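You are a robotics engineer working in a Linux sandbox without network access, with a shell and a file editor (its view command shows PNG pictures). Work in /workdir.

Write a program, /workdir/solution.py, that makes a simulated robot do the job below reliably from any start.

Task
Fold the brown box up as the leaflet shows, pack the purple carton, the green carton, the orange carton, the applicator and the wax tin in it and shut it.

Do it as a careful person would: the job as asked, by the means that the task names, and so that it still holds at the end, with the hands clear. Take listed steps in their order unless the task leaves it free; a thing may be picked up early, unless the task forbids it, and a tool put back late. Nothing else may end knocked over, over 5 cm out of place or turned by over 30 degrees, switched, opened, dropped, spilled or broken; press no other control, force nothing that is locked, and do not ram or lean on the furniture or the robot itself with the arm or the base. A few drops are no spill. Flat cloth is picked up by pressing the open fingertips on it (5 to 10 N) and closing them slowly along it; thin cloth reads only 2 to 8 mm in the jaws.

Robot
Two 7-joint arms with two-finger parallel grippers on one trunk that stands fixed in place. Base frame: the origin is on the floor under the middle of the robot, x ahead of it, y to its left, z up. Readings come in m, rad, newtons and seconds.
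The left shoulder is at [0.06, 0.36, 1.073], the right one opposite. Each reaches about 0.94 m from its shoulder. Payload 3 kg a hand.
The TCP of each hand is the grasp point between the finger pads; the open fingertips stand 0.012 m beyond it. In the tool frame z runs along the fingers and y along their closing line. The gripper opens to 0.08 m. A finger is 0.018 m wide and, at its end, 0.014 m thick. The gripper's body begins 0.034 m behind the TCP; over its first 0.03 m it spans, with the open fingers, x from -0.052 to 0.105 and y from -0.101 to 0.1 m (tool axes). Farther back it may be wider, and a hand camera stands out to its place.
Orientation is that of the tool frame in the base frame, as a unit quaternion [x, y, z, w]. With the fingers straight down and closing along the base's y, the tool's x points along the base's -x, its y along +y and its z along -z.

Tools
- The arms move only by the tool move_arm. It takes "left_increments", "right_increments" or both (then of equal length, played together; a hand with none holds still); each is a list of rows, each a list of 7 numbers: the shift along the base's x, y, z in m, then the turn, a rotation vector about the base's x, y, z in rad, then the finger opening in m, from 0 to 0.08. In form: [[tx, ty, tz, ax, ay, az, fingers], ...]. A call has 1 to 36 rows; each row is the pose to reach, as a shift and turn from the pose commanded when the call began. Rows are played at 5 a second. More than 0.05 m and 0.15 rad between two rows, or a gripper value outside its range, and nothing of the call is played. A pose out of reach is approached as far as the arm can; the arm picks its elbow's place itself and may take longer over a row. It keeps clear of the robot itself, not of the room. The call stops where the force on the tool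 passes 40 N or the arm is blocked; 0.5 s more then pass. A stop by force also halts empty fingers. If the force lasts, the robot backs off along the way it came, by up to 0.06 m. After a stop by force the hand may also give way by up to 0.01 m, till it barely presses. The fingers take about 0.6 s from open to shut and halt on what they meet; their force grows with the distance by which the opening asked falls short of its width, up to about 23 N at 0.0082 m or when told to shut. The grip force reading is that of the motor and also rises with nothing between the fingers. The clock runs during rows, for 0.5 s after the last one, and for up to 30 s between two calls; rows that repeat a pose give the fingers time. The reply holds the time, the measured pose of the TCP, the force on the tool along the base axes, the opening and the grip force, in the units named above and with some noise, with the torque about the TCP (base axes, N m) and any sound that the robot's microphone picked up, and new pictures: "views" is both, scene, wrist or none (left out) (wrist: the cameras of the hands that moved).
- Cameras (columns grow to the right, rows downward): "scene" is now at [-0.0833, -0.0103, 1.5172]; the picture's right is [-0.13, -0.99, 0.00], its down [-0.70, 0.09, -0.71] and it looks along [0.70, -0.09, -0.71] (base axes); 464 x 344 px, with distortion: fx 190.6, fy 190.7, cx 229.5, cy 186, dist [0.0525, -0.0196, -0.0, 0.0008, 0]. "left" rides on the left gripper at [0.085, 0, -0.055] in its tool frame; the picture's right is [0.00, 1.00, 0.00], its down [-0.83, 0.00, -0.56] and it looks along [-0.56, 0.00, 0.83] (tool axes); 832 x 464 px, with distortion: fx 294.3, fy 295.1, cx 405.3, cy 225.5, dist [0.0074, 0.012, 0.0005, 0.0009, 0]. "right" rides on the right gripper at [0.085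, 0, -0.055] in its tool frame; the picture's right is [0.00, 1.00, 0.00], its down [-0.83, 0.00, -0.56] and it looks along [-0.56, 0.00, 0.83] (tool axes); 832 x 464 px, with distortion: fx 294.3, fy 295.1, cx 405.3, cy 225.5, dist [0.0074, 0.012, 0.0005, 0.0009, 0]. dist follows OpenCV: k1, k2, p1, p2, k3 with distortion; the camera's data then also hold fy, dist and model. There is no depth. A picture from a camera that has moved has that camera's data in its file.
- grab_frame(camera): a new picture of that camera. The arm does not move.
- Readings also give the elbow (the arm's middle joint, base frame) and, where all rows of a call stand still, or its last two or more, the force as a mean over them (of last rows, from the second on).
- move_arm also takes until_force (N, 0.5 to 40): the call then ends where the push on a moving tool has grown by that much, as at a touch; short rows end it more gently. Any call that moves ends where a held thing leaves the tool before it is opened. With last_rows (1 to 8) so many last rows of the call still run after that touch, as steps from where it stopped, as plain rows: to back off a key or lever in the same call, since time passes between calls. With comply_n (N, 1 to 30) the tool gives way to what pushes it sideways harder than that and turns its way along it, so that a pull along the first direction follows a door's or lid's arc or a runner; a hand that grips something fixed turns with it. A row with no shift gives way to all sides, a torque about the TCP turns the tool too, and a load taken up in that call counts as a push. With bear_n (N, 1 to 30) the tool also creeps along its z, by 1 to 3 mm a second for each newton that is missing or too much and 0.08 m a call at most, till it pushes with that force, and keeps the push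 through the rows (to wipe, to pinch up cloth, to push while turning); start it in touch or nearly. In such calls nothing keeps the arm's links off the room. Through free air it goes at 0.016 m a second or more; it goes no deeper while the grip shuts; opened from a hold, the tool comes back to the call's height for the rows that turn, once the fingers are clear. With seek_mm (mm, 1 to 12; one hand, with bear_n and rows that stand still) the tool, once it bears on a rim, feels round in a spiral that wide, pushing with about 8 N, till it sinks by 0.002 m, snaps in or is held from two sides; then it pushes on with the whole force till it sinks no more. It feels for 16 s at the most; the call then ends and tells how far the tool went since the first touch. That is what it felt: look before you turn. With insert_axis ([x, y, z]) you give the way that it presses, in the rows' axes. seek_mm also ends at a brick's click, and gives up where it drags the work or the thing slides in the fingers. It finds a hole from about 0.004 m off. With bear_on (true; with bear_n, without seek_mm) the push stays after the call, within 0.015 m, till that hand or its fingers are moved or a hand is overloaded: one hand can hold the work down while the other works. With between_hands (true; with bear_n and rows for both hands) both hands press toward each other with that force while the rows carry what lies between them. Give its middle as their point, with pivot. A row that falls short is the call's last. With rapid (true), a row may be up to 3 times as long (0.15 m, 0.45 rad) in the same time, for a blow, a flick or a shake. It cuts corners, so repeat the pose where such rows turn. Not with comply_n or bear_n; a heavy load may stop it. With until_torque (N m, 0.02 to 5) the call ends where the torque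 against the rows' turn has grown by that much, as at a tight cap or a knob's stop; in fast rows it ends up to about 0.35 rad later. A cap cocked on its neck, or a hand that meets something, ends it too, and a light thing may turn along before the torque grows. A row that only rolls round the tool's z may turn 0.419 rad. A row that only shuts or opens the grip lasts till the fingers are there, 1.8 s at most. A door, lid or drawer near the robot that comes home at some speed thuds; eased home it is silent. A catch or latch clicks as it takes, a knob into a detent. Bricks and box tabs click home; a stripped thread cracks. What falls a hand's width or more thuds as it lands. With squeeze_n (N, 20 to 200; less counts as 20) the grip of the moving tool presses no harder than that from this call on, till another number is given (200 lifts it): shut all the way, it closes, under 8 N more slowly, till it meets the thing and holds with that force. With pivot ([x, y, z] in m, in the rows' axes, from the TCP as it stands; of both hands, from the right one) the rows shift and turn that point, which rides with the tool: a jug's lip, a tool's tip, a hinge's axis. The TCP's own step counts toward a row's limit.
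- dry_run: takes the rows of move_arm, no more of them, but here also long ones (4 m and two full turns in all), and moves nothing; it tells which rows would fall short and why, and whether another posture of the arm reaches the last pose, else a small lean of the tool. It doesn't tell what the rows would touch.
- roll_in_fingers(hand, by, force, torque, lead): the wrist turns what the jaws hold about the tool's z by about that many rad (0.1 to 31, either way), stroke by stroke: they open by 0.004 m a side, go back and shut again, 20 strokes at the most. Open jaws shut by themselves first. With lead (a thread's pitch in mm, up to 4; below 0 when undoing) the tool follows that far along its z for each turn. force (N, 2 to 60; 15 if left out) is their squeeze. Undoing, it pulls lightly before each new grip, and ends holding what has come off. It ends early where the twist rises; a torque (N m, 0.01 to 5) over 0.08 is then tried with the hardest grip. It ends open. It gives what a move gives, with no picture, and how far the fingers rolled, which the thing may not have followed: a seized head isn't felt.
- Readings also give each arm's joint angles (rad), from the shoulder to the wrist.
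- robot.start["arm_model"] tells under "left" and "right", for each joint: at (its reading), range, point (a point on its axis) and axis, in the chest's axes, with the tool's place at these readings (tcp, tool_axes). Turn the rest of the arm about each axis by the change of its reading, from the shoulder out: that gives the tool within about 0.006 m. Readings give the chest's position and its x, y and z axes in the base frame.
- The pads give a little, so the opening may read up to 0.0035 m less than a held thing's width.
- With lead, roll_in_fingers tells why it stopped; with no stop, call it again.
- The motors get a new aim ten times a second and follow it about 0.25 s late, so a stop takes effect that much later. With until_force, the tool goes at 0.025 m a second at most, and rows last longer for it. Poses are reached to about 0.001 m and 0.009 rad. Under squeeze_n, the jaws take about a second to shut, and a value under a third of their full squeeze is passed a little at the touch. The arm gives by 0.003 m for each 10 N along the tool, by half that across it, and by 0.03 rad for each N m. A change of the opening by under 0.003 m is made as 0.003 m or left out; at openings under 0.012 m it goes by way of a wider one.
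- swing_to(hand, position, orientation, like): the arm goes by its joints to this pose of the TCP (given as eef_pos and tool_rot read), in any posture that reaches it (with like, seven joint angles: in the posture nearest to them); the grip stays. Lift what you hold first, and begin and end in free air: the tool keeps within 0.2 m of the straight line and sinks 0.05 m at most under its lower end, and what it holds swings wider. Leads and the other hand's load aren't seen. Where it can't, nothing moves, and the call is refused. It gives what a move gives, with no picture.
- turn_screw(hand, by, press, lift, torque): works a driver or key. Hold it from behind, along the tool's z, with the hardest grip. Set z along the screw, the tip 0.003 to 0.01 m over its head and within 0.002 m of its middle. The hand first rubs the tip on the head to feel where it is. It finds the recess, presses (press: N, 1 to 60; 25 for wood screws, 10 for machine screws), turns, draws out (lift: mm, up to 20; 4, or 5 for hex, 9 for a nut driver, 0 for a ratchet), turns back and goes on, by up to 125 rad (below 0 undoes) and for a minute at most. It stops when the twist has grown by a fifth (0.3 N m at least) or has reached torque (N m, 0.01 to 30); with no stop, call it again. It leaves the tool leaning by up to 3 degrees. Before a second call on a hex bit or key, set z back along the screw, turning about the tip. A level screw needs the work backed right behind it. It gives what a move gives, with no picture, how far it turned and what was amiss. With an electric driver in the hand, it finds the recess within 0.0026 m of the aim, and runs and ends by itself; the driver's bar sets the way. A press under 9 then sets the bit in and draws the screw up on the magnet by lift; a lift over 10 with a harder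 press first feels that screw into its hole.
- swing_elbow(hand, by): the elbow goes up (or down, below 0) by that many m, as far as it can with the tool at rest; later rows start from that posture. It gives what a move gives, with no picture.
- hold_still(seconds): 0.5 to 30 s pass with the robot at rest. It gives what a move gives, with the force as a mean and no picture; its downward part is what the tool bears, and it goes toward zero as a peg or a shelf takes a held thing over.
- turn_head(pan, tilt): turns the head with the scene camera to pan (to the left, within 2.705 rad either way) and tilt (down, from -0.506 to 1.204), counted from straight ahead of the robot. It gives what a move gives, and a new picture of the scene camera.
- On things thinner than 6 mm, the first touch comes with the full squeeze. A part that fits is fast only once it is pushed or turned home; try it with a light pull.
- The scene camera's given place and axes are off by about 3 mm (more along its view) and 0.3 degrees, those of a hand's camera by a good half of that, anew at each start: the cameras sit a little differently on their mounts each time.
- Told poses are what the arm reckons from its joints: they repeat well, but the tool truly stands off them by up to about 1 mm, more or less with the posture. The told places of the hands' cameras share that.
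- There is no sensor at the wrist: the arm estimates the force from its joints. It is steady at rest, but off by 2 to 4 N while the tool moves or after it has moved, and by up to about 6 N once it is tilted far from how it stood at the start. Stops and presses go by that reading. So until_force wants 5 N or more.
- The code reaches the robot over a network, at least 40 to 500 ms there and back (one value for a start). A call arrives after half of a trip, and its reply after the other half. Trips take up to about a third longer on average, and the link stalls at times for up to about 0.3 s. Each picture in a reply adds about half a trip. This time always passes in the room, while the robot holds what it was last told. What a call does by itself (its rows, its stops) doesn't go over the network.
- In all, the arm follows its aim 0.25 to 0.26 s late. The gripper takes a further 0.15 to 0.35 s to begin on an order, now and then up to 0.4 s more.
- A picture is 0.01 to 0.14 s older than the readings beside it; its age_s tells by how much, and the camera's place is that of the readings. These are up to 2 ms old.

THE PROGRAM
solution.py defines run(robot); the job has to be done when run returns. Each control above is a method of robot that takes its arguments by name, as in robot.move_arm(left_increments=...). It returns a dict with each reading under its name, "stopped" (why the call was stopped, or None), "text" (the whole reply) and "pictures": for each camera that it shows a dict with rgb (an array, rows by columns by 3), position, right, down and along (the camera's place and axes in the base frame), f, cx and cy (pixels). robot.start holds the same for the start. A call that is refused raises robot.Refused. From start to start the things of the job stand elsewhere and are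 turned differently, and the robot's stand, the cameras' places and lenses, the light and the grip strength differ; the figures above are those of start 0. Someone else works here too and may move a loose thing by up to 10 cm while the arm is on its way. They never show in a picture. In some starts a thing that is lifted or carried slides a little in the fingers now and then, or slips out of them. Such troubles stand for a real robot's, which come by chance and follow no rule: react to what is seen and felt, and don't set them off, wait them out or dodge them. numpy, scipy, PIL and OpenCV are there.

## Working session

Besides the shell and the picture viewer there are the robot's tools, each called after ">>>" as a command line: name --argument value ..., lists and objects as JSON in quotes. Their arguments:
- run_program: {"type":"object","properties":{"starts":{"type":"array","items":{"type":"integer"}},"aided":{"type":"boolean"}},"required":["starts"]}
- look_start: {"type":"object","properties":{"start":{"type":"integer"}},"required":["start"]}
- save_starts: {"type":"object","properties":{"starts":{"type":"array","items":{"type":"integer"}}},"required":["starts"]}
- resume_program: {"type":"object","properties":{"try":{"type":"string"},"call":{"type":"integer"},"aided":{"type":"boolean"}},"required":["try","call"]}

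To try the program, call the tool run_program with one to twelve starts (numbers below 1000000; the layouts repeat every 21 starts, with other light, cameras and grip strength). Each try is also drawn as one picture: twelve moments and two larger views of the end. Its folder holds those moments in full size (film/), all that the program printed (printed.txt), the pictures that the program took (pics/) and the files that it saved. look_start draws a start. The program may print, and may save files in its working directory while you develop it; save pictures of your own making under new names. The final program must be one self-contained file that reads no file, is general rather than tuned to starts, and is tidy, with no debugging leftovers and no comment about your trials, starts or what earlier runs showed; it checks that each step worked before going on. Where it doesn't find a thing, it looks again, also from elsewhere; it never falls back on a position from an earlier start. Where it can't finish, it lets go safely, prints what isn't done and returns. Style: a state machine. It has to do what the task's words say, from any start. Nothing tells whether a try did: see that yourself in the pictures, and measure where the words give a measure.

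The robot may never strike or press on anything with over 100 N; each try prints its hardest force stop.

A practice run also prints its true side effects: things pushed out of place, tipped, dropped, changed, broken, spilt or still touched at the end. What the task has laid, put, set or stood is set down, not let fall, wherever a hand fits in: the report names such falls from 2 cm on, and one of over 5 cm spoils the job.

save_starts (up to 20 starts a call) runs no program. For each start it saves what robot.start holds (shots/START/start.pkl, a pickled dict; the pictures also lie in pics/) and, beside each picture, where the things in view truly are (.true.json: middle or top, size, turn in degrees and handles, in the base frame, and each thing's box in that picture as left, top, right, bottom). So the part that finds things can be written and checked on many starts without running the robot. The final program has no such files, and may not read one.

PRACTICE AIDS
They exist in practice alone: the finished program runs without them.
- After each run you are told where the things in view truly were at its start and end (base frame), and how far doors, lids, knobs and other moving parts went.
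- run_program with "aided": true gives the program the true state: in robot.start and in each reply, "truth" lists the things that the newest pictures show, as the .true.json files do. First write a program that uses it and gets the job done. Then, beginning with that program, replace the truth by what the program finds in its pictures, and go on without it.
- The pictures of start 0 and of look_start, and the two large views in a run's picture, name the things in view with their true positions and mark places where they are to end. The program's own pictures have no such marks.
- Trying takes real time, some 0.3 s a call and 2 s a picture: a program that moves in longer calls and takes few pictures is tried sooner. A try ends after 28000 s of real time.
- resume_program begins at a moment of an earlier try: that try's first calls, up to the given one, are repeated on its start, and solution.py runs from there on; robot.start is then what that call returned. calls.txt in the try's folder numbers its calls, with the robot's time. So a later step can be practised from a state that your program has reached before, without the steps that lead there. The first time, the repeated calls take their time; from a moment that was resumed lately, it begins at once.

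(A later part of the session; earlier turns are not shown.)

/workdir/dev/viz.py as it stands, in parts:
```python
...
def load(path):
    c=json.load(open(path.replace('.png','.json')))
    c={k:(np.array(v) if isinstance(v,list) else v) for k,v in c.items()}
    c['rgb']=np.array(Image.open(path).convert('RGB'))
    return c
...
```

>>> run_program --starts '[9,13,12,8]' --aided true

```text
start 9: the program ran to its end; ended at 364 s after 182 calls; force stops 2, the hardest at 40 N; side effects: none; picture: runs/089_start9/film.png
truly, at the start (base frame, m): brown box middle [0.683, -0.227, 0.741], turned -171.0 degrees; purple carton middle [0.586, 0.068, 0.757], turned -85.0 degrees; brown box inside top [0.683, -0.229, 0.743], turned -171.0 degrees; green carton middle [0.65, 0.074, 0.753], turned -85.0 degrees; orange carton middle [0.714, 0.08, 0.754], turned -85.0 degrees; applicator middle [0.773, 0.086, 0.755], turned -85.0 degrees; wax tin middle [0.838, 0.092, 0.754], turned -85.0 degrees; brown box right side middle [0.556, -0.247, 0.741], turned to 0.0 degrees (shut 90.0, open 0.0); brown box back wall middle [0.701, -0.344, 0.741], turned to -0.0 degrees (shut 90.0, open 0.0); brown box right back ear middle [0.574, -0.363, 0.741], turned to 0.0 degrees (shut 90.0, open 0.0); brown box front wall middle [0.665, -0.11, 0.741], turned to -0.0 degrees (shut 90.0, open 0.0); blue goods tray middle [0.71, 0.08, 0.744], turned -85.0 degrees; brown box right front ear middle [0.538, -0.13, 0.741], turned to -0.0 degrees (shut 90.0, open 0.0); brown box wall top middle [0.66, -0.08, 0.741], turned to -0.0 degrees (shut 90.0, open 0.0); brown box left side middle [0.809, -0.207, 0.741], turned to 0.0 degrees (shut 90.0, open 0.0); brown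 box inner wall middle [0.656, -0.051, 0.741], turned to -0.0 degrees (shut 90.0, open 0.0)
truly, at the end (base frame, m): brown box middle [0.687, -0.213, 0.741], turned -169.0 degrees; purple carton middle [0.586, 0.068, 0.757], turned -85.0 degrees; brown box inside top [0.687, -0.215, 0.743], turned -169.0 degrees; green carton middle [0.65, 0.074, 0.753], turned -85.0 degrees; orange carton middle [0.714, 0.08, 0.754], turned -85.0 degrees; applicator middle [0.773, 0.086, 0.755], turned -85.0 degrees; wax tin middle [0.838, 0.092, 0.754], turned -85.0 degrees; brown box right side middle [0.562, -0.237, 0.75], turned to 19.7 degrees (shut 90.0, open 0.0); brown box right back ear middle [0.584, -0.352, 0.751], turned to 0.2 degrees (shut 90.0, open 0.0); brown box right front ear middle [0.541, -0.121, 0.75], turned to 0.0 degrees (shut 90.0, open 0.0); brown box back wall middle [0.709, -0.33, 0.742], turned to 0.0 degrees (shut 90.0, open 0.0); brown box front wall middle [0.665, -0.097, 0.742], turned to 0.0 degrees (shut 90.0, open 0.0); brown box wall top middle [0.659, -0.068, 0.742], turned to 8.9 degrees (shut 90.0, open 0.0); brown box inner wall middle [0.654, -0.04, 0.751], turned to 9.6 degrees (shut 90.0, open 0.0); brown box right lid wing middle [0.616, -0.466, 0.75], turned to 24.1 degrees (shut 90.0, open 0.0); brown box left side middle [0.813, -0.19, 0.744], turned to 5.8 degrees (shut 90.0, open 0.0)
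truly, parts that move: brown box right side turns from 90 (shut) to 0 (open) degrees: 0 at the start, -0.1 to 19.7 on the way, 19.7 at the end; brown box back wall turns from 90 (shut) to 0 (open) degrees: -0 at the start, -0.1 to 0.1 on the way, 0 at the end; brown box right back ear turns from 90 (shut) to 0 (open) degrees: 0 at the start, 0 to 0.2 on the way, 0.2 at the end; brown box front wall turns from 90 (shut) to 0 (open) degrees: -0 at the start, -0.2 to 0.1 on the way, 0 at the end; brown box right front ear turns from 90 (shut) to 0 (open) degrees: -0 at the start, -0 to -0 on the way, 0 at the end; brown box wall top turns from 90 (shut) to 0 (open) degrees: -0 at the start, -0 to 25.3 on the way, 8.9 at the end; brown box left side turns from 90 (shut) to 0 (open) degrees: 0 at the start, 0 to 5.8 on the way, 5.8 at the end; brown box inner wall turns from 90 (shut) to 0 (open) degrees: -0 at the start, -0.1 to 26.1 on the way, 9.6 at the end

start 13: the program ran to its end; ended at 330 s after 151 calls; force stops 0; side effects: none; picture: runs/089_start13/film.png
truly, at the start (base frame, m): brown box middle [0.676, -0.224, 0.741], turned -173.0 degrees; purple carton middle [0.589, 0.235, 0.757], turned -115.0 degrees; brown box inside top [0.676, -0.226, 0.743], turned -173.0 degrees; green carton middle [0.648, 0.207, 0.753], turned -115.0 degrees; orange carton middle [0.705, 0.18, 0.754], turned -115.0 degrees; applicator middle [0.759, 0.155, 0.755], turned -115.0 degrees; wax tin middle [0.818, 0.127, 0.754], turned -115.0 degrees; brown box right side middle [0.548, -0.239, 0.741], turned to 0.0 degrees (shut 90.0, open 0.0); brown box front wall middle [0.662, -0.107, 0.741], turned to -0.0 degrees (shut 90.0, open 0.0);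 brown box right front ear middle [0.535, -0.122, 0.741], turned to -0.0 degrees (shut 90.0, open 0.0); brown box wall top middle [0.659, -0.077, 0.741], turned to -0.0 degrees (shut 90.0, open 0.0); brown box inner wall middle [0.655, -0.048, 0.741], turned to -0.0 degrees (shut 90.0, open 0.0); brown box back wall middle [0.689, -0.342, 0.741], turned to -0.0 degrees (shut 90.0, open 0.0); brown box right back ear middle [0.562, -0.356, 0.741], turned to 0.0 degrees (shut 90.0, open 0.0); brown box left side middle [0.803, -0.21, 0.741], turned to 0.0 degrees (shut 90.0, open 0.0); brown box left front ear middle [0.789, -0.093, 0.741], turned to -0.0 degrees (shut 90.0, open 0.0)
truly, at the end (base frame, m): brown box middle [0.659, -0.224, 0.741], turned -172.0 degrees; purple carton middle [0.589, 0.235, 0.757], turned -115.0 degrees; brown box inside top [0.659, -0.226, 0.743], turned -172.0 degrees; green carton middle [0.648, 0.207, 0.753], turned -115.0 degrees; orange carton middle [0.705, 0.18, 0.754], turned -115.0 degrees; applicator middle [0.759, 0.155, 0.755], turned -115.0 degrees; wax tin middle [0.818, 0.127, 0.754], turned -115.0 degrees; brown box right side middle [0.533, -0.242, 0.75], turned to 18.5 degrees (shut 90.0, open 0.0); brown box right back ear middle [0.55, -0.358, 0.75], turned to 0.2 degrees (shut 90.0, open 0.0); brown box right front ear middle [0.517, -0.125, 0.75], turned to 0.0 degrees (shut 90.0, open 0.0); brown box back wall middle [0.675, -0.341, 0.741], turned to 0.0 degrees (shut 90.0, open 0.0); brown box front wall middle [0.642, -0.107, 0.742], turned to 0.1 degrees (shut 90.0, open 0.0); brown box wall top middle [0.638, -0.077, 0.742], turned to 7.7 degrees (shut 90.0, open 0.0); brown box inner wall middle [0.634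, -0.05, 0.752], turned to 13.7 degrees (shut 90.0, open 0.0); brown box right lid wing middle [0.576, -0.473, 0.748], turned to 18.2 degrees (shut 90.0, open 0.0); brown box left side middle [0.784, -0.206, 0.752], turned to 22.3 degrees (shut 90.0, open 0.0)
truly, parts that move: brown box right side turns from 90 (shut) to 0 (open) degrees: 0 at the start, -0.9 to 41.1 on the way, 18.5 at the end; brown box front wall turns from 90 (shut) to 0 (open) degrees: -0 at the start, -0.2 to 0.1 on the way, 0.1 at the end; brown box right front ear turns from 90 (shut) to 0 (open) degrees: -0 at the start, -0 to 0.1 on the way, 0 at the end; brown box wall top turns from 90 (shut) to 0 (open) degrees: -0 at the start, -0 to 21.4 on the way, 7.7 at the end; brown box inner wall turns from 90 (shut) to 0 (open) degrees: -0 at the start, -0.1 to 31.4 on the way, 13.7 at the end; brown box back wall turns from 90 (shut) to 0 (open) degrees: -0 at the start, -0.3 to 0.1 on the way, 0 at the end; brown box right back ear turns from 90 (shut) to 0 (open) degrees: 0 at the start, 0 to 0.2 on the way, 0.2 at the end; brown box left side turns from 90 (shut) to 0 (open) degrees: 0 at the start, 0 to 47 on the way, 22.3 at the end

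start 12: the program ran to its end; ended at 243 s after 135 calls; force stops 1, the hardest at 40 N; side effects: none; picture: runs/089_start12/film.png
truly, at the start (base frame, m): brown box middle [0.678, -0.055, 0.741], turned -178.0 degrees; purple carton middle [0.589, 0.243, 0.757], turned -92.0 degrees; brown box inside top [0.678, -0.057, 0.743], turned -178.0 degrees; green carton middle [0.653, 0.241, 0.753], turned -92.0 degrees; orange carton middle [0.717, 0.238, 0.754], turned -92.0 degrees; applicator middle [0.776, 0.236, 0.755], turned -92.0 degrees; wax tin middle [0.841, 0.233, 0.754], turned -92.0 degrees; brown box right back ear middle [0.554, -0.177, 0.741], turned to 0.0 degrees (shut 90.0, open 0.0); brown box back wall middle [0.682, -0.173, 0.741], turned to -0.0 degrees (shut 90.0, open 0.0); brown box right side middle [0.55, -0.06, 0.741], turned to 0.0 degrees (shut 90.0, open 0.0); brown box right lid wing middle [0.568, -0.294, 0.741], turned to 0.0 degrees (shut 90.0, open 0.0); brown box lid middle [0.686, -0.286, 0.741], turned to 0.0 degrees (shut 90.0, open 0.0); brown box left back ear middle [0.81, -0.168, 0.741], turned to 0.0 degrees (shut 90.0, open 0.0); brown box right front ear middle [0.546, 0.058, 0.741], turned to -0.0 degrees (shut 90.0, open 0.0); brown box left lid wing middle [0.804, -0.286, 0.741], turned to 0.0 degrees (shut 90.0, open 0.0); brown box left side middle [0.806, -0.051, 0.741], turned to 0.0 degrees (shut 90.0, open 0.0)
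truly, at the end (base frame, m): brown box middle [0.695, -0.061, 0.741], turned -179.0 degrees; purple carton middle [0.589, 0.243, 0.757], turned -92.0 degrees; brown box inside top [0.695, -0.062, 0.743], turned -179.0 degrees; green carton middle [0.653, 0.241, 0.753], turned -92.0 degrees; orange carton middle [0.717, 0.238, 0.754], turned -92.0 degrees; applicator middle [0.776, 0.236, 0.755], turned -92.0 degrees; wax tin middle [0.841, 0.233, 0.754], turned -92.0 degrees; brown box right side middle [0.568, -0.062, 0.749], turned to 17.3 degrees (shut 90.0, open 0.0); brown box right back ear middle [0.57, -0.18, 0.749], turned to 0.2 degrees (shut 90.0, open 0.0); brown box right front ear middle [0.567, 0.055, 0.75], turned to 0.4 degrees (shut 90.0, open 0.0); brown box back wall middle [0.697, -0.179, 0.742], turned to 0.0 degrees (shut 90.0, open 0.0); brown box front wall middle [0.694, 0.058, 0.742], turned to 0.2 degrees (shut 90.0, open 0.0); brown box wall top middle [0.694, 0.088, 0.742], turned to 13.1 degrees (shut 90.0, open 0.0); brown box inner wall middle [0.693, 0.116, 0.75], turned to 1.5 degrees (shut 90.0, open 0.0); brown box right lid wing middle [0.582, -0.297, 0.75], turned to 24.6 degrees (shut 90.0, open 0.0); brown box left side middle [0.824, -0.059, 0.742], turned to 0.2 degrees (shut 90.0, open 0.0)
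truly, parts that move: brown box right back ear turns from 90 (shut) to 0 (open) degrees: 0 at the start, 0 to 0.2 on the way, 0.2 at the end; brown box back wall turns from 90 (shut) to 0 (open) degrees: -0 at the start, -0.1 to 0.1 on the way, 0 at the end; brown box right side turns from 90 (shut) to 0 (open) degrees: 0 at the start, 0 to 39.6 on the way, 17.3 at the end; brown box right lid wing turns from 90 (shut) to 0 (open) degrees: 0 at the start, 0 to 50.5 on the way, 24.6 at the end; brown box lid turns from 90 (shut) to 0 (open) degrees: 0 at the start, 0 to 0.1 on the way, -0 at the end; brown box left back ear turns from 90 (shut) to 0 (open) degrees: 0 at the start, 0 to 0.1 on the way, 0.1 at the end; brown box right front ear turns from 90 (shut) to 0 (open) degrees: -0 at the start, -0 to 0.4 on the way, 0.4 at the end; brown box left lid wing turns from 90 (shut) to 0 (open) degrees: 0 at the start, -0.1 to 39.5 on the way, 17.5 at the end

start 8: the program ran to its end; ended at 362 s after 184 calls; force stops 1, the hardest at 40 N; side effects: none; picture: runs/089_start8/film.png
truly, at the start (base frame, m): brown box middle [0.679, -0.132, 0.741], turned 171.0 degrees; purple carton middle [0.687, 0.262, 0.757], turned -98.0 degrees; brown box inside top [0.679, -0.134, 0.743], turned 171.0 degrees; green carton middle [0.751, 0.253, 0.753], turned -98.0 degrees; orange carton middle [0.814, 0.243, 0.754], turned -98.0 degrees; applicator middle [0.873, 0.235, 0.755], turned -98.0 degrees; wax tin middle [0.937, 0.225, 0.754], turned -98.0 degrees; brown box right side middle [0.553, -0.112, 0.741], turned to 0.0 degrees (shut 90.0, open 0.0); brown box right back ear middle [0.535, -0.228, 0.741], turned to 0.0 degrees (shut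 90.0, open 0.0); brown box back wall middle [0.661, -0.249, 0.741], turned to -0.0 degrees (shut 90.0, open 0.0); brown box right front ear middle [0.571, 0.004, 0.741], turned to -0.0 degrees (shut 90.0, open 0.0); brown box front wall middle [0.698, -0.015, 0.741], turned to -0.0 degrees (shut 90.0, open 0.0); brown box right lid wing middle [0.526, -0.346, 0.741], turned to 0.0 degrees (shut 90.0, open 0.0); brown box wall top middle [0.702, 0.014, 0.741], turned to -0.0 degrees (shut 90.0, open 0.0); brown box lid middle [0.643, -0.361, 0.741], turned to 0.0 degrees (shut 90.0, open 0.0); brown box left side middle [0.806, -0.152, 0.741], turned to 0.0 degrees (shut 90.0, open 0.0)
truly, at the end (base frame, m): brown box middle [0.678, -0.139, 0.741], turned 173.0 degrees; purple carton middle [0.687, 0.262, 0.757], turned -98.0 degrees; brown box inside top [0.678, -0.141, 0.743], turned 173.0 degrees; green carton middle [0.751, 0.253, 0.753], turned -98.0 degrees; orange carton middle [0.814, 0.243, 0.754], turned -98.0 degrees; applicator middle [0.873, 0.235, 0.755], turned -98.0 degrees; wax tin middle [0.937, 0.225, 0.754], turned -98.0 degrees; brown box right side middle [0.552, -0.123, 0.751], turned to 19.8 degrees (shut 90.0, open 0.0); brown box right front ear middle [0.567, -0.007, 0.751], turned to 0.2 degrees (shut 90.0, open 0.0); brown box right back ear middle [0.538, -0.24, 0.75], turned to 0.0 degrees (shut 90.0, open 0.0); brown box front wall middle [0.693, -0.021, 0.742], turned to 0.2 degrees (shut 90.0, open 0.0); brown box back wall middle [0.664, -0.256, 0.742], turned to 0.0 degrees (shut 90.0, open 0.0); brown box wall top middle [0.696, 0.008, 0.743], turned to 16.2 degrees (shut 90.0, open 0.0); brown box inner wall middle [0.7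, 0.036, 0.751], turned to -0.0 degrees (shut 90.0, open 0.0); brown box right lid wing middle [0.534, -0.358, 0.749], turned to 21.9 degrees (shut 90.0, open 0.0); brown box left side middle [0.804, -0.154, 0.751], turned to 20.3 degrees (shut 90.0, open 0.0)
truly, parts that move: brown box right side turns from 90 (shut) to 0 (open) degrees: 0 at the start, -0.8 to 19.8 on the way, 19.8 at the end; brown box right back ear turns from 90 (shut) to 0 (open) degrees: 0 at the start, 0 to 0.1 on the way, 0 at the end; brown box back wall turns from 90 (shut) to 0 (open) degrees: -0 at the start, -0.2 to 0.2 on the way, 0 at the end; brown box right front ear turns from 90 (shut) to 0 (open) degrees: -0 at the start, -0 to 0.2 on the way, 0.2 at the end; brown box front wall turns from 90 (shut) to 0 (open) degrees: -0 at the start, -0.8 to 0.2 on the way, 0.2 at the end; brown box right lid wing turns from 90 (shut) to 0 (open) degrees: 0 at the start, -3.8 to 37.4 on the way, 21.9 at the end; brown box wall top turns from 90 (shut) to 0 (open) degrees: -0 at the start, -0 to 36.9 on the way, 16.2 at the end; brown box lid turns from 90 (shut) to 0 (open) degrees: 0 at the start, -0.5 to 0.1 on the way, 0 at the end
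```

```bash
cd /workdir; cat runs/089_start*/log.txt | grep "=>" | cut -c7- | sort; cat runs/089_start*/log.txt | grep -c STOP
```

```text
=> (5, (4.8, 3.1), 19) far side 0(g8>0,-1.8) 1(g11>0,0.0) 6(g11>0,-2.0)
=> (5, (4.8, 3.1), 19) far wing 2(g14>0,-1.9) 18(g9>3,1.4)
=> (5, (4.8, 3.1), 19) flap 6(g10>0,-1.9) 18(g9>0,-1.7)
=> (5, (4.8, 3.1), 19) near side 4(g13>0,-1.9) 16(g14>0,0.0) 20(g14>0,0.0)
=> (5, (4.8, 3.1), 19) near wing 4(g11>0,-2.7) 15(g11>0,-1.9) 24(g11>1,0.6)
=> (5, (4.8, 3.1), 19) ridge 2(g11>0,-1.8) 12(g12>0,-0.2) 15(g8>0,-0.2)
=> (5, (6.3, 3.1), 25) far side SETBACK
=> (5, (6.3, 3.1), 25) far wing 8(g13>0,-2.7) 23(g12>5,1.5)
=> (5, (6.3, 3.1), 25) flap 18(g17>6,1.4)
=> (5, (6.3, 3.1), 25) near side 18(g15>5,2.2)
=> (5, (6.3, 3.1), 25) near wing 17(g19>7,1.7) 25(g12>2,0.4)
=> (5, (6.3, 3.1), 25) ridge 11(g13>3,1.5) 18(g11>1,0.6)
=> (8, (4.8, 3.1), 19) far side 6(g10>0,-3.1) 22(g10>2,0.6)
=> (8, (4.8, 3.1), 19) far wing SETBACK
=> (8, (4.8, 3.1), 19) flap 15(g14>2,0.5) 20(g14>0,-1.3)
=> (8, (4.8, 3.1), 19) near side 6(g11>0,-1.8) 10(g10>0,-2.1) 20(g10>0,-2.0)
=> (8, (4.8, 3.1), 19) near wing 5(g10>0,-2.7) 18(g9>0,-2.9)
=> (8, (4.8, 3.1), 19) ridge 3(g9>0,-1.8) 11(g10>0,-0.6) 16(g8>0,-0.5)
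=> (8, (6.3, 3.1), 25) far side 17(g9>3,0.9) 21(g14>0,0.0)
=> (8, (6.3, 3.1), 25) far wing 18(g15>7,1.7)
=> (8, (6.3, 3.1), 25) flap 0(g13>0,-2.8) 9(g11>0,-1.8) 23(g11>3,1.0)
=> (8, (6.3, 3.1), 25) near side 0(g0>0,0.0) 17(g17>4,1.5)
=> (8, (6.3, 3.1), 25) near wing 0(g1>0,-2.4) 16(g13>8,2.5) 22(g18>0,0.0)
=> (8, (6.3, 3.1), 25) ridge 14(g14>4,1.3) 16(g12>2,0.4) 22(g10>1,0.5)
7
```

```bash
cd /workdir; grep -H "room edge" runs/074_*/log.txt runs/081_*/log.txt | sed -E 's/runs.//; s/.log.txt://; s/mount.*//' ; python3 - <<'E'
import json,glob,numpy as np
for s in range(20):
    for f in glob.glob(f'shots/{s}/pics/*scene.true.json'):
        t=json.load(open(f)); t=t if isinstance(t,list) else t.get('things',t)
        w=[x for x in t if 'towel' in x['name']]; tr=[x for x in t if 'tray' in x['name']][0]
        a=np.radians(tr['yaw']); R=np.array([[np.cos(a),-np.sin(a)],[np.sin(a),np.cos(a)]])
        c=np.array([[x,y] for x in(-.065,.065) for y in(-.16,.16)])@R.T+tr['centre'][:2]
        print(s,'tray ymin %.3f'%c[:,1].min(), w and {k:w[0][k] for k in w[0] if k in('centre','size')})
E
```

```text
074_start1   37 room edge 0.518 tray [0.55  0.024] [0.884 0.176] towel -0.628 
074_start12   39 room edge 0.520 tray [0.55 0.17] [0.876 0.312] towel -0.524 
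074_start21   37 room edge 0.518 tray [0.588 0.018] [0.932 0.254] towel -0.676 
074_start3   39 room edge 0.570 tray [ 0.596 -0.066] [0.92  0.242] towel -0.676 
074_start5   39 room edge 0.520 tray [ 0.578 -0.084] [0.92  0.128] towel -0.676 
074_start8   41 room edge 0.518 tray [0.646 0.158] [0.982 0.332] towel -0.526 
081_start2   45 room edge 0.520 tray [0.566 0.056] [0.914 0.274] towel -0.576 
081_start4   45 room edge 0.570 tray [ 0.598 -0.028] [0.924 0.114] towel -0.670 
081_start42   46 room edge 0.520 tray [0.588 0.016] [0.936 0.252] towel -0.676 
081_start6   46 room edge 0.518 tray [0.558 0.074] [0.9   0.262] towel -0.576 
081_start7   47 room edge 0.568 tray [0.59  0.038] [0.924 0.314] towel -0.626 
081_start9   48 room edge 0.518 tray [ 0.546 -0.004] [0.878 0.166] towel -0.676 
0 tray ymin 0.016 []
1 tray ymin 0.026 []
2 tray ymin 0.053 []
3 tray ymin -0.069 []
4 tray ymin -0.025 []
5 tray ymin -0.082 []
6 tray ymin 0.070 []
7 tray ymin 0.034 []Traceback (most recent call last):
  File "<stdin>", line 5, in <module>
IndexError: list index out of range
```

```bash
cd /workdir; for r in 081_start6 081_start9 081_start42 081_start4 074_start8 074_start21; do echo $r; grep -A9 -m1 "shut_lid" runs/$r/log.txt | cut -c1-150; done; grep -A12 -m1 "press_lid" runs/081_start[69]/log.txt | cut -c1-170
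```

```text
081_start6
 1869 shut_lid call 734
 1897    ready (0.624,-0.185,+3.0) LID=36 RBE=90 LBE=90 0 [-1. -0.  1.] [-0.  2. -2.]
 1900    moved purple carton [0.675, -0.158, 0.756] -> [0.671, -0.149, 0.756] 95.0 0
 1900    moved green carton [0.578, -0.229, 0.752] -> [0.577, -0.225, 0.752] 95.0 0
 1900    moved orange carton [0.625, -0.163, 0.753] -> [0.622, -0.157, 0.753] 95.0 0
 1900    moved applicator [0.573, -0.155, 0.754] -> [0.569, -0.151, 0.754] 95.0 0
 1900    moved wax tin [0.667, -0.229, 0.753] -> [0.666, -0.221, 0.753] 130.0 0
 1900    squeezed (0.621,-0.179,+5.0) LID=33 RW=99 LW=89 0 [6. 1. 1.] [-4.  1. -4.]
 1903    moved purple carton [0.671, -0.149, 0.756] -> [0.673, -0.152, 0.756] 96.0 0
 1903    moved green carton [0.577, -0.225, 0.752] -> [0.58, -0.23, 0.752] 96.0 0
081_start9
 2208 shut_lid call 833
 2236    ready (0.630,-0.215,+1.0) LID=37 RBE=90 LBE=90 0 [-1. -2. -0.] [4. 0. 0.]
 2240    moved purple carton [0.681, -0.188, 0.756] -> [0.678, -0.18, 0.756] -86.0 0
 2240    moved orange carton [0.631, -0.193, 0.753] -> [0.628, -0.187, 0.753] -86.0 0
 2240    moved applicator [0.579, -0.184, 0.754] -> [0.575, -0.182, 0.754] -85.0 0
 2240    moved wax tin [0.671, -0.259, 0.753] -> [0.672, -0.252, 0.753] 8.0 0
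 2240    squeezed (0.629,-0.210,+4.0) LID=34 RW=97 LW=93 0 [ 5. -2.  2.] [-1.  0.  1.]
 2243    down (0.630,-0.213,+5.0) LID=59 RW=101 LW=90 0 [ 3. -2.  5.] [-0. -1.  1.]
 2245    moved purple carton [0.679, -0.181, 0.756] -> [0.685, -0.181, 0.756] -86.0 0
 2245    moved green carton [0.585, -0.257, 0.752] -> [0.589, -0.256, 0.752] -86.0 0
081_start42
 2699 shut_lid call 1009
 2726    ready (0.628,-0.185,+3.0) LID=36 RBE=90 LBE=90 0 [1. 1. 1.] [ 1. -1. -1.]
 2730    moved purple carton [0.679, -0.157, 0.756] -> [0.649, -0.156, 0.756] -86.0 0
 2730    moved green carton [0.583, -0.228, 0.752] -> [0.554, -0.23, 0.752] 93.0 0
 2730    moved orange carton [0.629, -0.163, 0.753] -> [0.598, -0.162, 0.753] 94.0 0
 2730    moved applicator [0.577, -0.156, 0.754] -> [0.546, -0.156, 0.754] 94.0 0
 2730    moved wax tin [0.67, -0.228, 0.753] -> [0.64, -0.227, 0.753] 89.0 0
 2730    squeezed (0.598,-0.185,+3.0) LID=34 RW=143 LW=45 0 [ 9. -2.  5.] [-5.  1. -1.]
 2733    moved green carton [0.554, -0.23, 0.752] -> [0.556, -0.236, 0.754] 96.0 1
 2733    moved orange carton [0.598, -0.162, 0.753] -> [0.599, -0.166, 0.754] 96.0 1
081_start4
 2623 shut_lid call 1071
 2651    ready (0.672,-0.241,+1.0) LID=39 RBE=90 LW=44 LBE=90 0 [ 2. -0.  2.] [ 0. -2. -1.]
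 2654    moved purple carton [0.725, -0.216, 0.756] -> [0.732, -0.219, 0.756] -96.0 0
 2654    moved green carton [0.625, -0.282, 0.752] -> [0.623, -0.274, 0.752] -96.0 0
 2654    moved orange carton [0.675, -0.219, 0.753] -> [0.681, -0.216, 0.753] -96.0 0
 2654    moved applicator [0.623, -0.21, 0.754] -> [0.63, -0.202, 0.754] -96.0 0
 2654    moved wax tin [0.714, -0.285, 0.753] -> [0.712, -0.288, 0.753] -157.0 0
 2654    squeezed (0.676,-0.239,-7.0) LID=42 RS=92 RW=80 LW=98 0 [7. 0. 3.] [-7. -2.  0.]
 2656    moved purple carton [0.732, -0.219, 0.756] -> [0.739, -0.208, 0.756] -103.0 0
 2656    moved green carton [0.623, -0.274, 0.752] -> [0.625, -0.251, 0.752] -103.0 0
074_start8
 2051 shut_lid call 748
 2081    ready (0.630,-0.172,+1.0) LID=36 RBE=90 LBE=90 0 [ 0. -2.  0.] [-4. -0.  3.]
 2084    moved purple carton [0.682, -0.141, 0.756] -> [0.678, -0.134, 0.756] -86.0 0
 2084    moved orange carton [0.631, -0.142, 0.753] -> [0.627, -0.138, 0.753] -87.0 0
 2084    moved applicator [0.579, -0.14, 0.754] -> [0.576, -0.137, 0.754] -86.0 0
 2084    moved wax tin [0.671, -0.214, 0.753] -> [0.67, -0.208, 0.753] -164.0 0
 2084    squeezed (0.627,-0.168,+4.0) LID=34 RW=99 LW=90 0 [ 6. -2.  2.] [-10.  -1.   3.]
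 2088    moved purple carton [0.678, -0.134, 0.756] -> [0.68, -0.137, 0.756] -84.0 0
 2088    moved green carton [0.582, -0.21, 0.752] -> [0.585, -0.216, 0.752] -85.0 0
 2088    moved orange carton [0.627, -0.138, 0.753] -> [0.629, -0.142, 0.753] -85.0 0
074_start21
 1823 shut_lid call 736
 1832    moved orange carton [0.617, -0.156, 0.753] -> [0.614, -0.155, 0.753] 92.0 0
 1832    moved wax tin [0.659, -0.225, 0.753] -> [0.656, -0.225, 0.753] 86.0 0
 1850    ready (0.616,-0.184,+2.0) LID=37 RBE=90 LBE=90 0 [ 0. -1.  1.] [ 1.  2. -2.]
 1853    moved purple carton [0.665, -0.155, 0.756] -> [0.664, -0.147, 0.756] -84.0 0
 1853    moved orange carton [0.615, -0.155, 0.753] -> [0.613, -0.15, 0.753] 95.0 0
 1853    moved applicator [0.564, -0.152, 0.754] -> [0.562, -0.149, 0.754] 95.0 0
 1853    moved wax tin [0.657, -0.224, 0.753] -> [0.659, -0.217, 0.753] 90.0 0
 1853    squeezed (0.615,-0.180,+5.0) LID=34 RW=98 LW=92 0 [4. 2. 2.] [-3.  3. -1.]
 1856    moved green carton [0.57, -0.222, 0.752] -> [0.573, -0.226, 0.752] 96.0 0
runs/081_start6/log.txt: 1934 press_lid call 760
runs/081_start6/log.txt- 1958    -> 53.300023994361396
runs/081_start6/log.txt- 1964    box (0.632,-0.183,+6.0) LID=91 E(1.0,0.0,0.5) E:LW-7 q0.93
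runs/081_start6/log.txt- 1976 END State.DONE
--
runs/081_start9/log.txt: 2277 press_lid call 859
runs/081_start9/log.txt- 2303    -> 52.80031166869614
runs/081_start9/log.txt- 2309    box (0.635,-0.212,+4.0) LID=91 q0.91
runs/081_start9/log.txt- 2322 END State.DONE
```

```bash
cd /workdir; for r in 081_start6 081_start9 081_start42 081_start4 074_start8 074_start21; do echo $r; grep -v " moved" runs/$r/log.txt | grep -A8 -m1 "shut_lid"  | cut -c1-130; done
```

```text
081_start6
 1869 shut_lid call 734
 1897    ready (0.624,-0.185,+3.0) LID=36 RBE=90 LBE=90 0 [-1. -0.  1.] [-0.  2. -2.]
 1900    squeezed (0.621,-0.179,+5.0) LID=33 RW=99 LW=89 0 [6. 1. 1.] [-4.  1. -4.]
 1903    down (0.623,-0.183,+6.0) LID=59 RW=101 0 [0. 1. 6.] [-2.  2. -4.]
 1904    let go (0.632,-0.182,+6.0) RW=88 LW=87 0 [-2. -1. -1.] [ 2.  2. -2.]
 1912    home (0.632,-0.183,+6.0) LID=89 0 [0. 2. 5.] [ 2.  2. -2.]
 1916    -> 178.5
 1934    box (0.632,-0.183,+6.0) BW=90 q0.97
 1934 press_lid call 760
081_start9
 2208 shut_lid call 833
 2236    ready (0.630,-0.215,+1.0) LID=37 RBE=90 LBE=90 0 [-1. -2. -0.] [4. 0. 0.]
 2240    squeezed (0.629,-0.210,+4.0) LID=34 RW=97 LW=93 0 [ 5. -2.  2.] [-1.  0.  1.]
 2243    down (0.630,-0.213,+5.0) LID=59 RW=101 LW=90 0 [ 3. -2.  5.] [-0. -1.  1.]
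 2245    let go (0.635,-0.212,+4.0) RW=88 LW=87 0 [-1. -2.  1.] [ 3. -0.  1.]
 2254    home (0.635,-0.212,+4.0) LID=88 0 [-1. -2.  5.] [ 4. -0.  1.]
 2258    -> 178.5
 2277    box (0.635,-0.212,+4.0) BW=90 E:BW+3 q0.86
 2277 press_lid call 859
081_start42
 2699 shut_lid call 1009
 2726    ready (0.628,-0.185,+3.0) LID=36 RBE=90 LBE=90 0 [1. 1. 1.] [ 1. -1. -1.]
 2730    squeezed (0.598,-0.185,+3.0) LID=34 RW=143 LW=45 0 [ 9. -2.  5.] [-5.  1. -1.]
 2733    down (0.599,-0.190,+6.0) FL=92 RW=130 LW=29 1 [2. 2. 9.] [-1. -0. -2.]
 2734    let go (0.601,-0.190,+7.0) RW=88 LW=35 0 [-1. -1.  2.] [ 2. -0. -2.]
 2742    home (0.585,-0.187,+13.0) RW=113 0 [ 4.  0. 14.] [ 1.  0. -3.]
 2746    -> 175.5
 2764    NOBOX (0.524,-0.169,+26.0) BW=86 LID=43 RW=79 LW=42 E(-43.8,-36.4,-26.3) E:BW+4 E:LID+42 E:FL+9 E:RW+11 E:LW+48 q0.11
 2772    SOUND heard: thud, thud, thud
081_start4
 2623 shut_lid call 1071
 2651    ready (0.672,-0.241,+1.0) LID=39 RBE=90 LW=44 LBE=90 0 [ 2. -0.  2.] [ 0. -2. -1.]
 2654    squeezed (0.676,-0.239,-7.0) LID=42 RS=92 RW=80 LW=98 0 [7. 0. 3.] [-7. -2.  0.]
 2656    STOP stopped in row 8 (right hand): the force on the tool passed its limit at 45
 2656    down (0.682,-0.221,-14.0) FL=103 RS=89 RW=67 LW=84 0 [ 0. -0.  2.] [-0. -3. -1.]
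 2657    STOP stopped in row 3 (right hand): the force on the tool passed its limit at 54
 2657    let go (0.683,-0.218,-13.0) WT=88 FL=109 RW=69 LW=52 0 [ 3. -2.  6.] [-2. -1. -1.]
 2659    STOP stopped in row 3 (right hand): the force on the tool passed its limit at 41
 2659    home (0.690,-0.219,-11.0) FL=106 RW=62 0 [ 3. -2.  7.] [-1. -2. -0.]
074_start8
 2051 shut_lid call 748
 2081    ready (0.630,-0.172,+1.0) LID=36 RBE=90 LBE=90 0 [ 0. -2.  0.] [-4. -0.  3.]
 2084    squeezed (0.627,-0.168,+4.0) LID=34 RW=99 LW=90 0 [ 6. -2.  2.] [-10.  -1.   3.]
 2088    down (0.630,-0.173,+6.0) LID=61 0 [ 0. -2.  7.] [-8.  0.  5.]
 2090    let go (0.636,-0.175,+6.0) RW=88 LW=87 0 [-1. -2. -0.] [-4.  0.  3.]
 2097    home (0.636,-0.175,+6.0) LID=89 0 [ 0. -1.  6.] [-4.  0.  3.]
 2116    box (0.636,-0.175,+6.0) BW=90 E:FL-16 q0.76
 2116 press_lid call 770
 2137    -> 50.80012006375378
074_start21
 1823 shut_lid call 736
 1850    ready (0.616,-0.184,+2.0) LID=37 RBE=90 LBE=90 0 [ 0. -1.  1.] [ 1.  2. -2.]
 1853    squeezed (0.615,-0.180,+5.0) LID=34 RW=98 LW=92 0 [4. 2. 2.] [-3.  3. -1.]
 1856    down (0.618,-0.183,+6.0) LID=61 LW=93 0 [1. 2. 6.] [-0.  3. -2.]
 1858    let go (0.621,-0.184,+6.0) RW=88 LW=87 0 [-1.  0.  0.] [ 2.  3. -1.]
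 1863    home (0.622,-0.184,+6.0) WT=92 LID=75 0 [-4. -2. 35.] [ 2.  2. -1.]
 1880    NOBOX (0.622,-0.184,+6.0) IW=87 BW=90 E(1.2,-2.1,-0.2) E:LID+15 q0.14
 1894    NOBOX (0.622,-0.184,+6.0)  E(1.8,-76.9,1.1) E:LID+15 q0.08
 1894    lost SETBACK the box is not found
```

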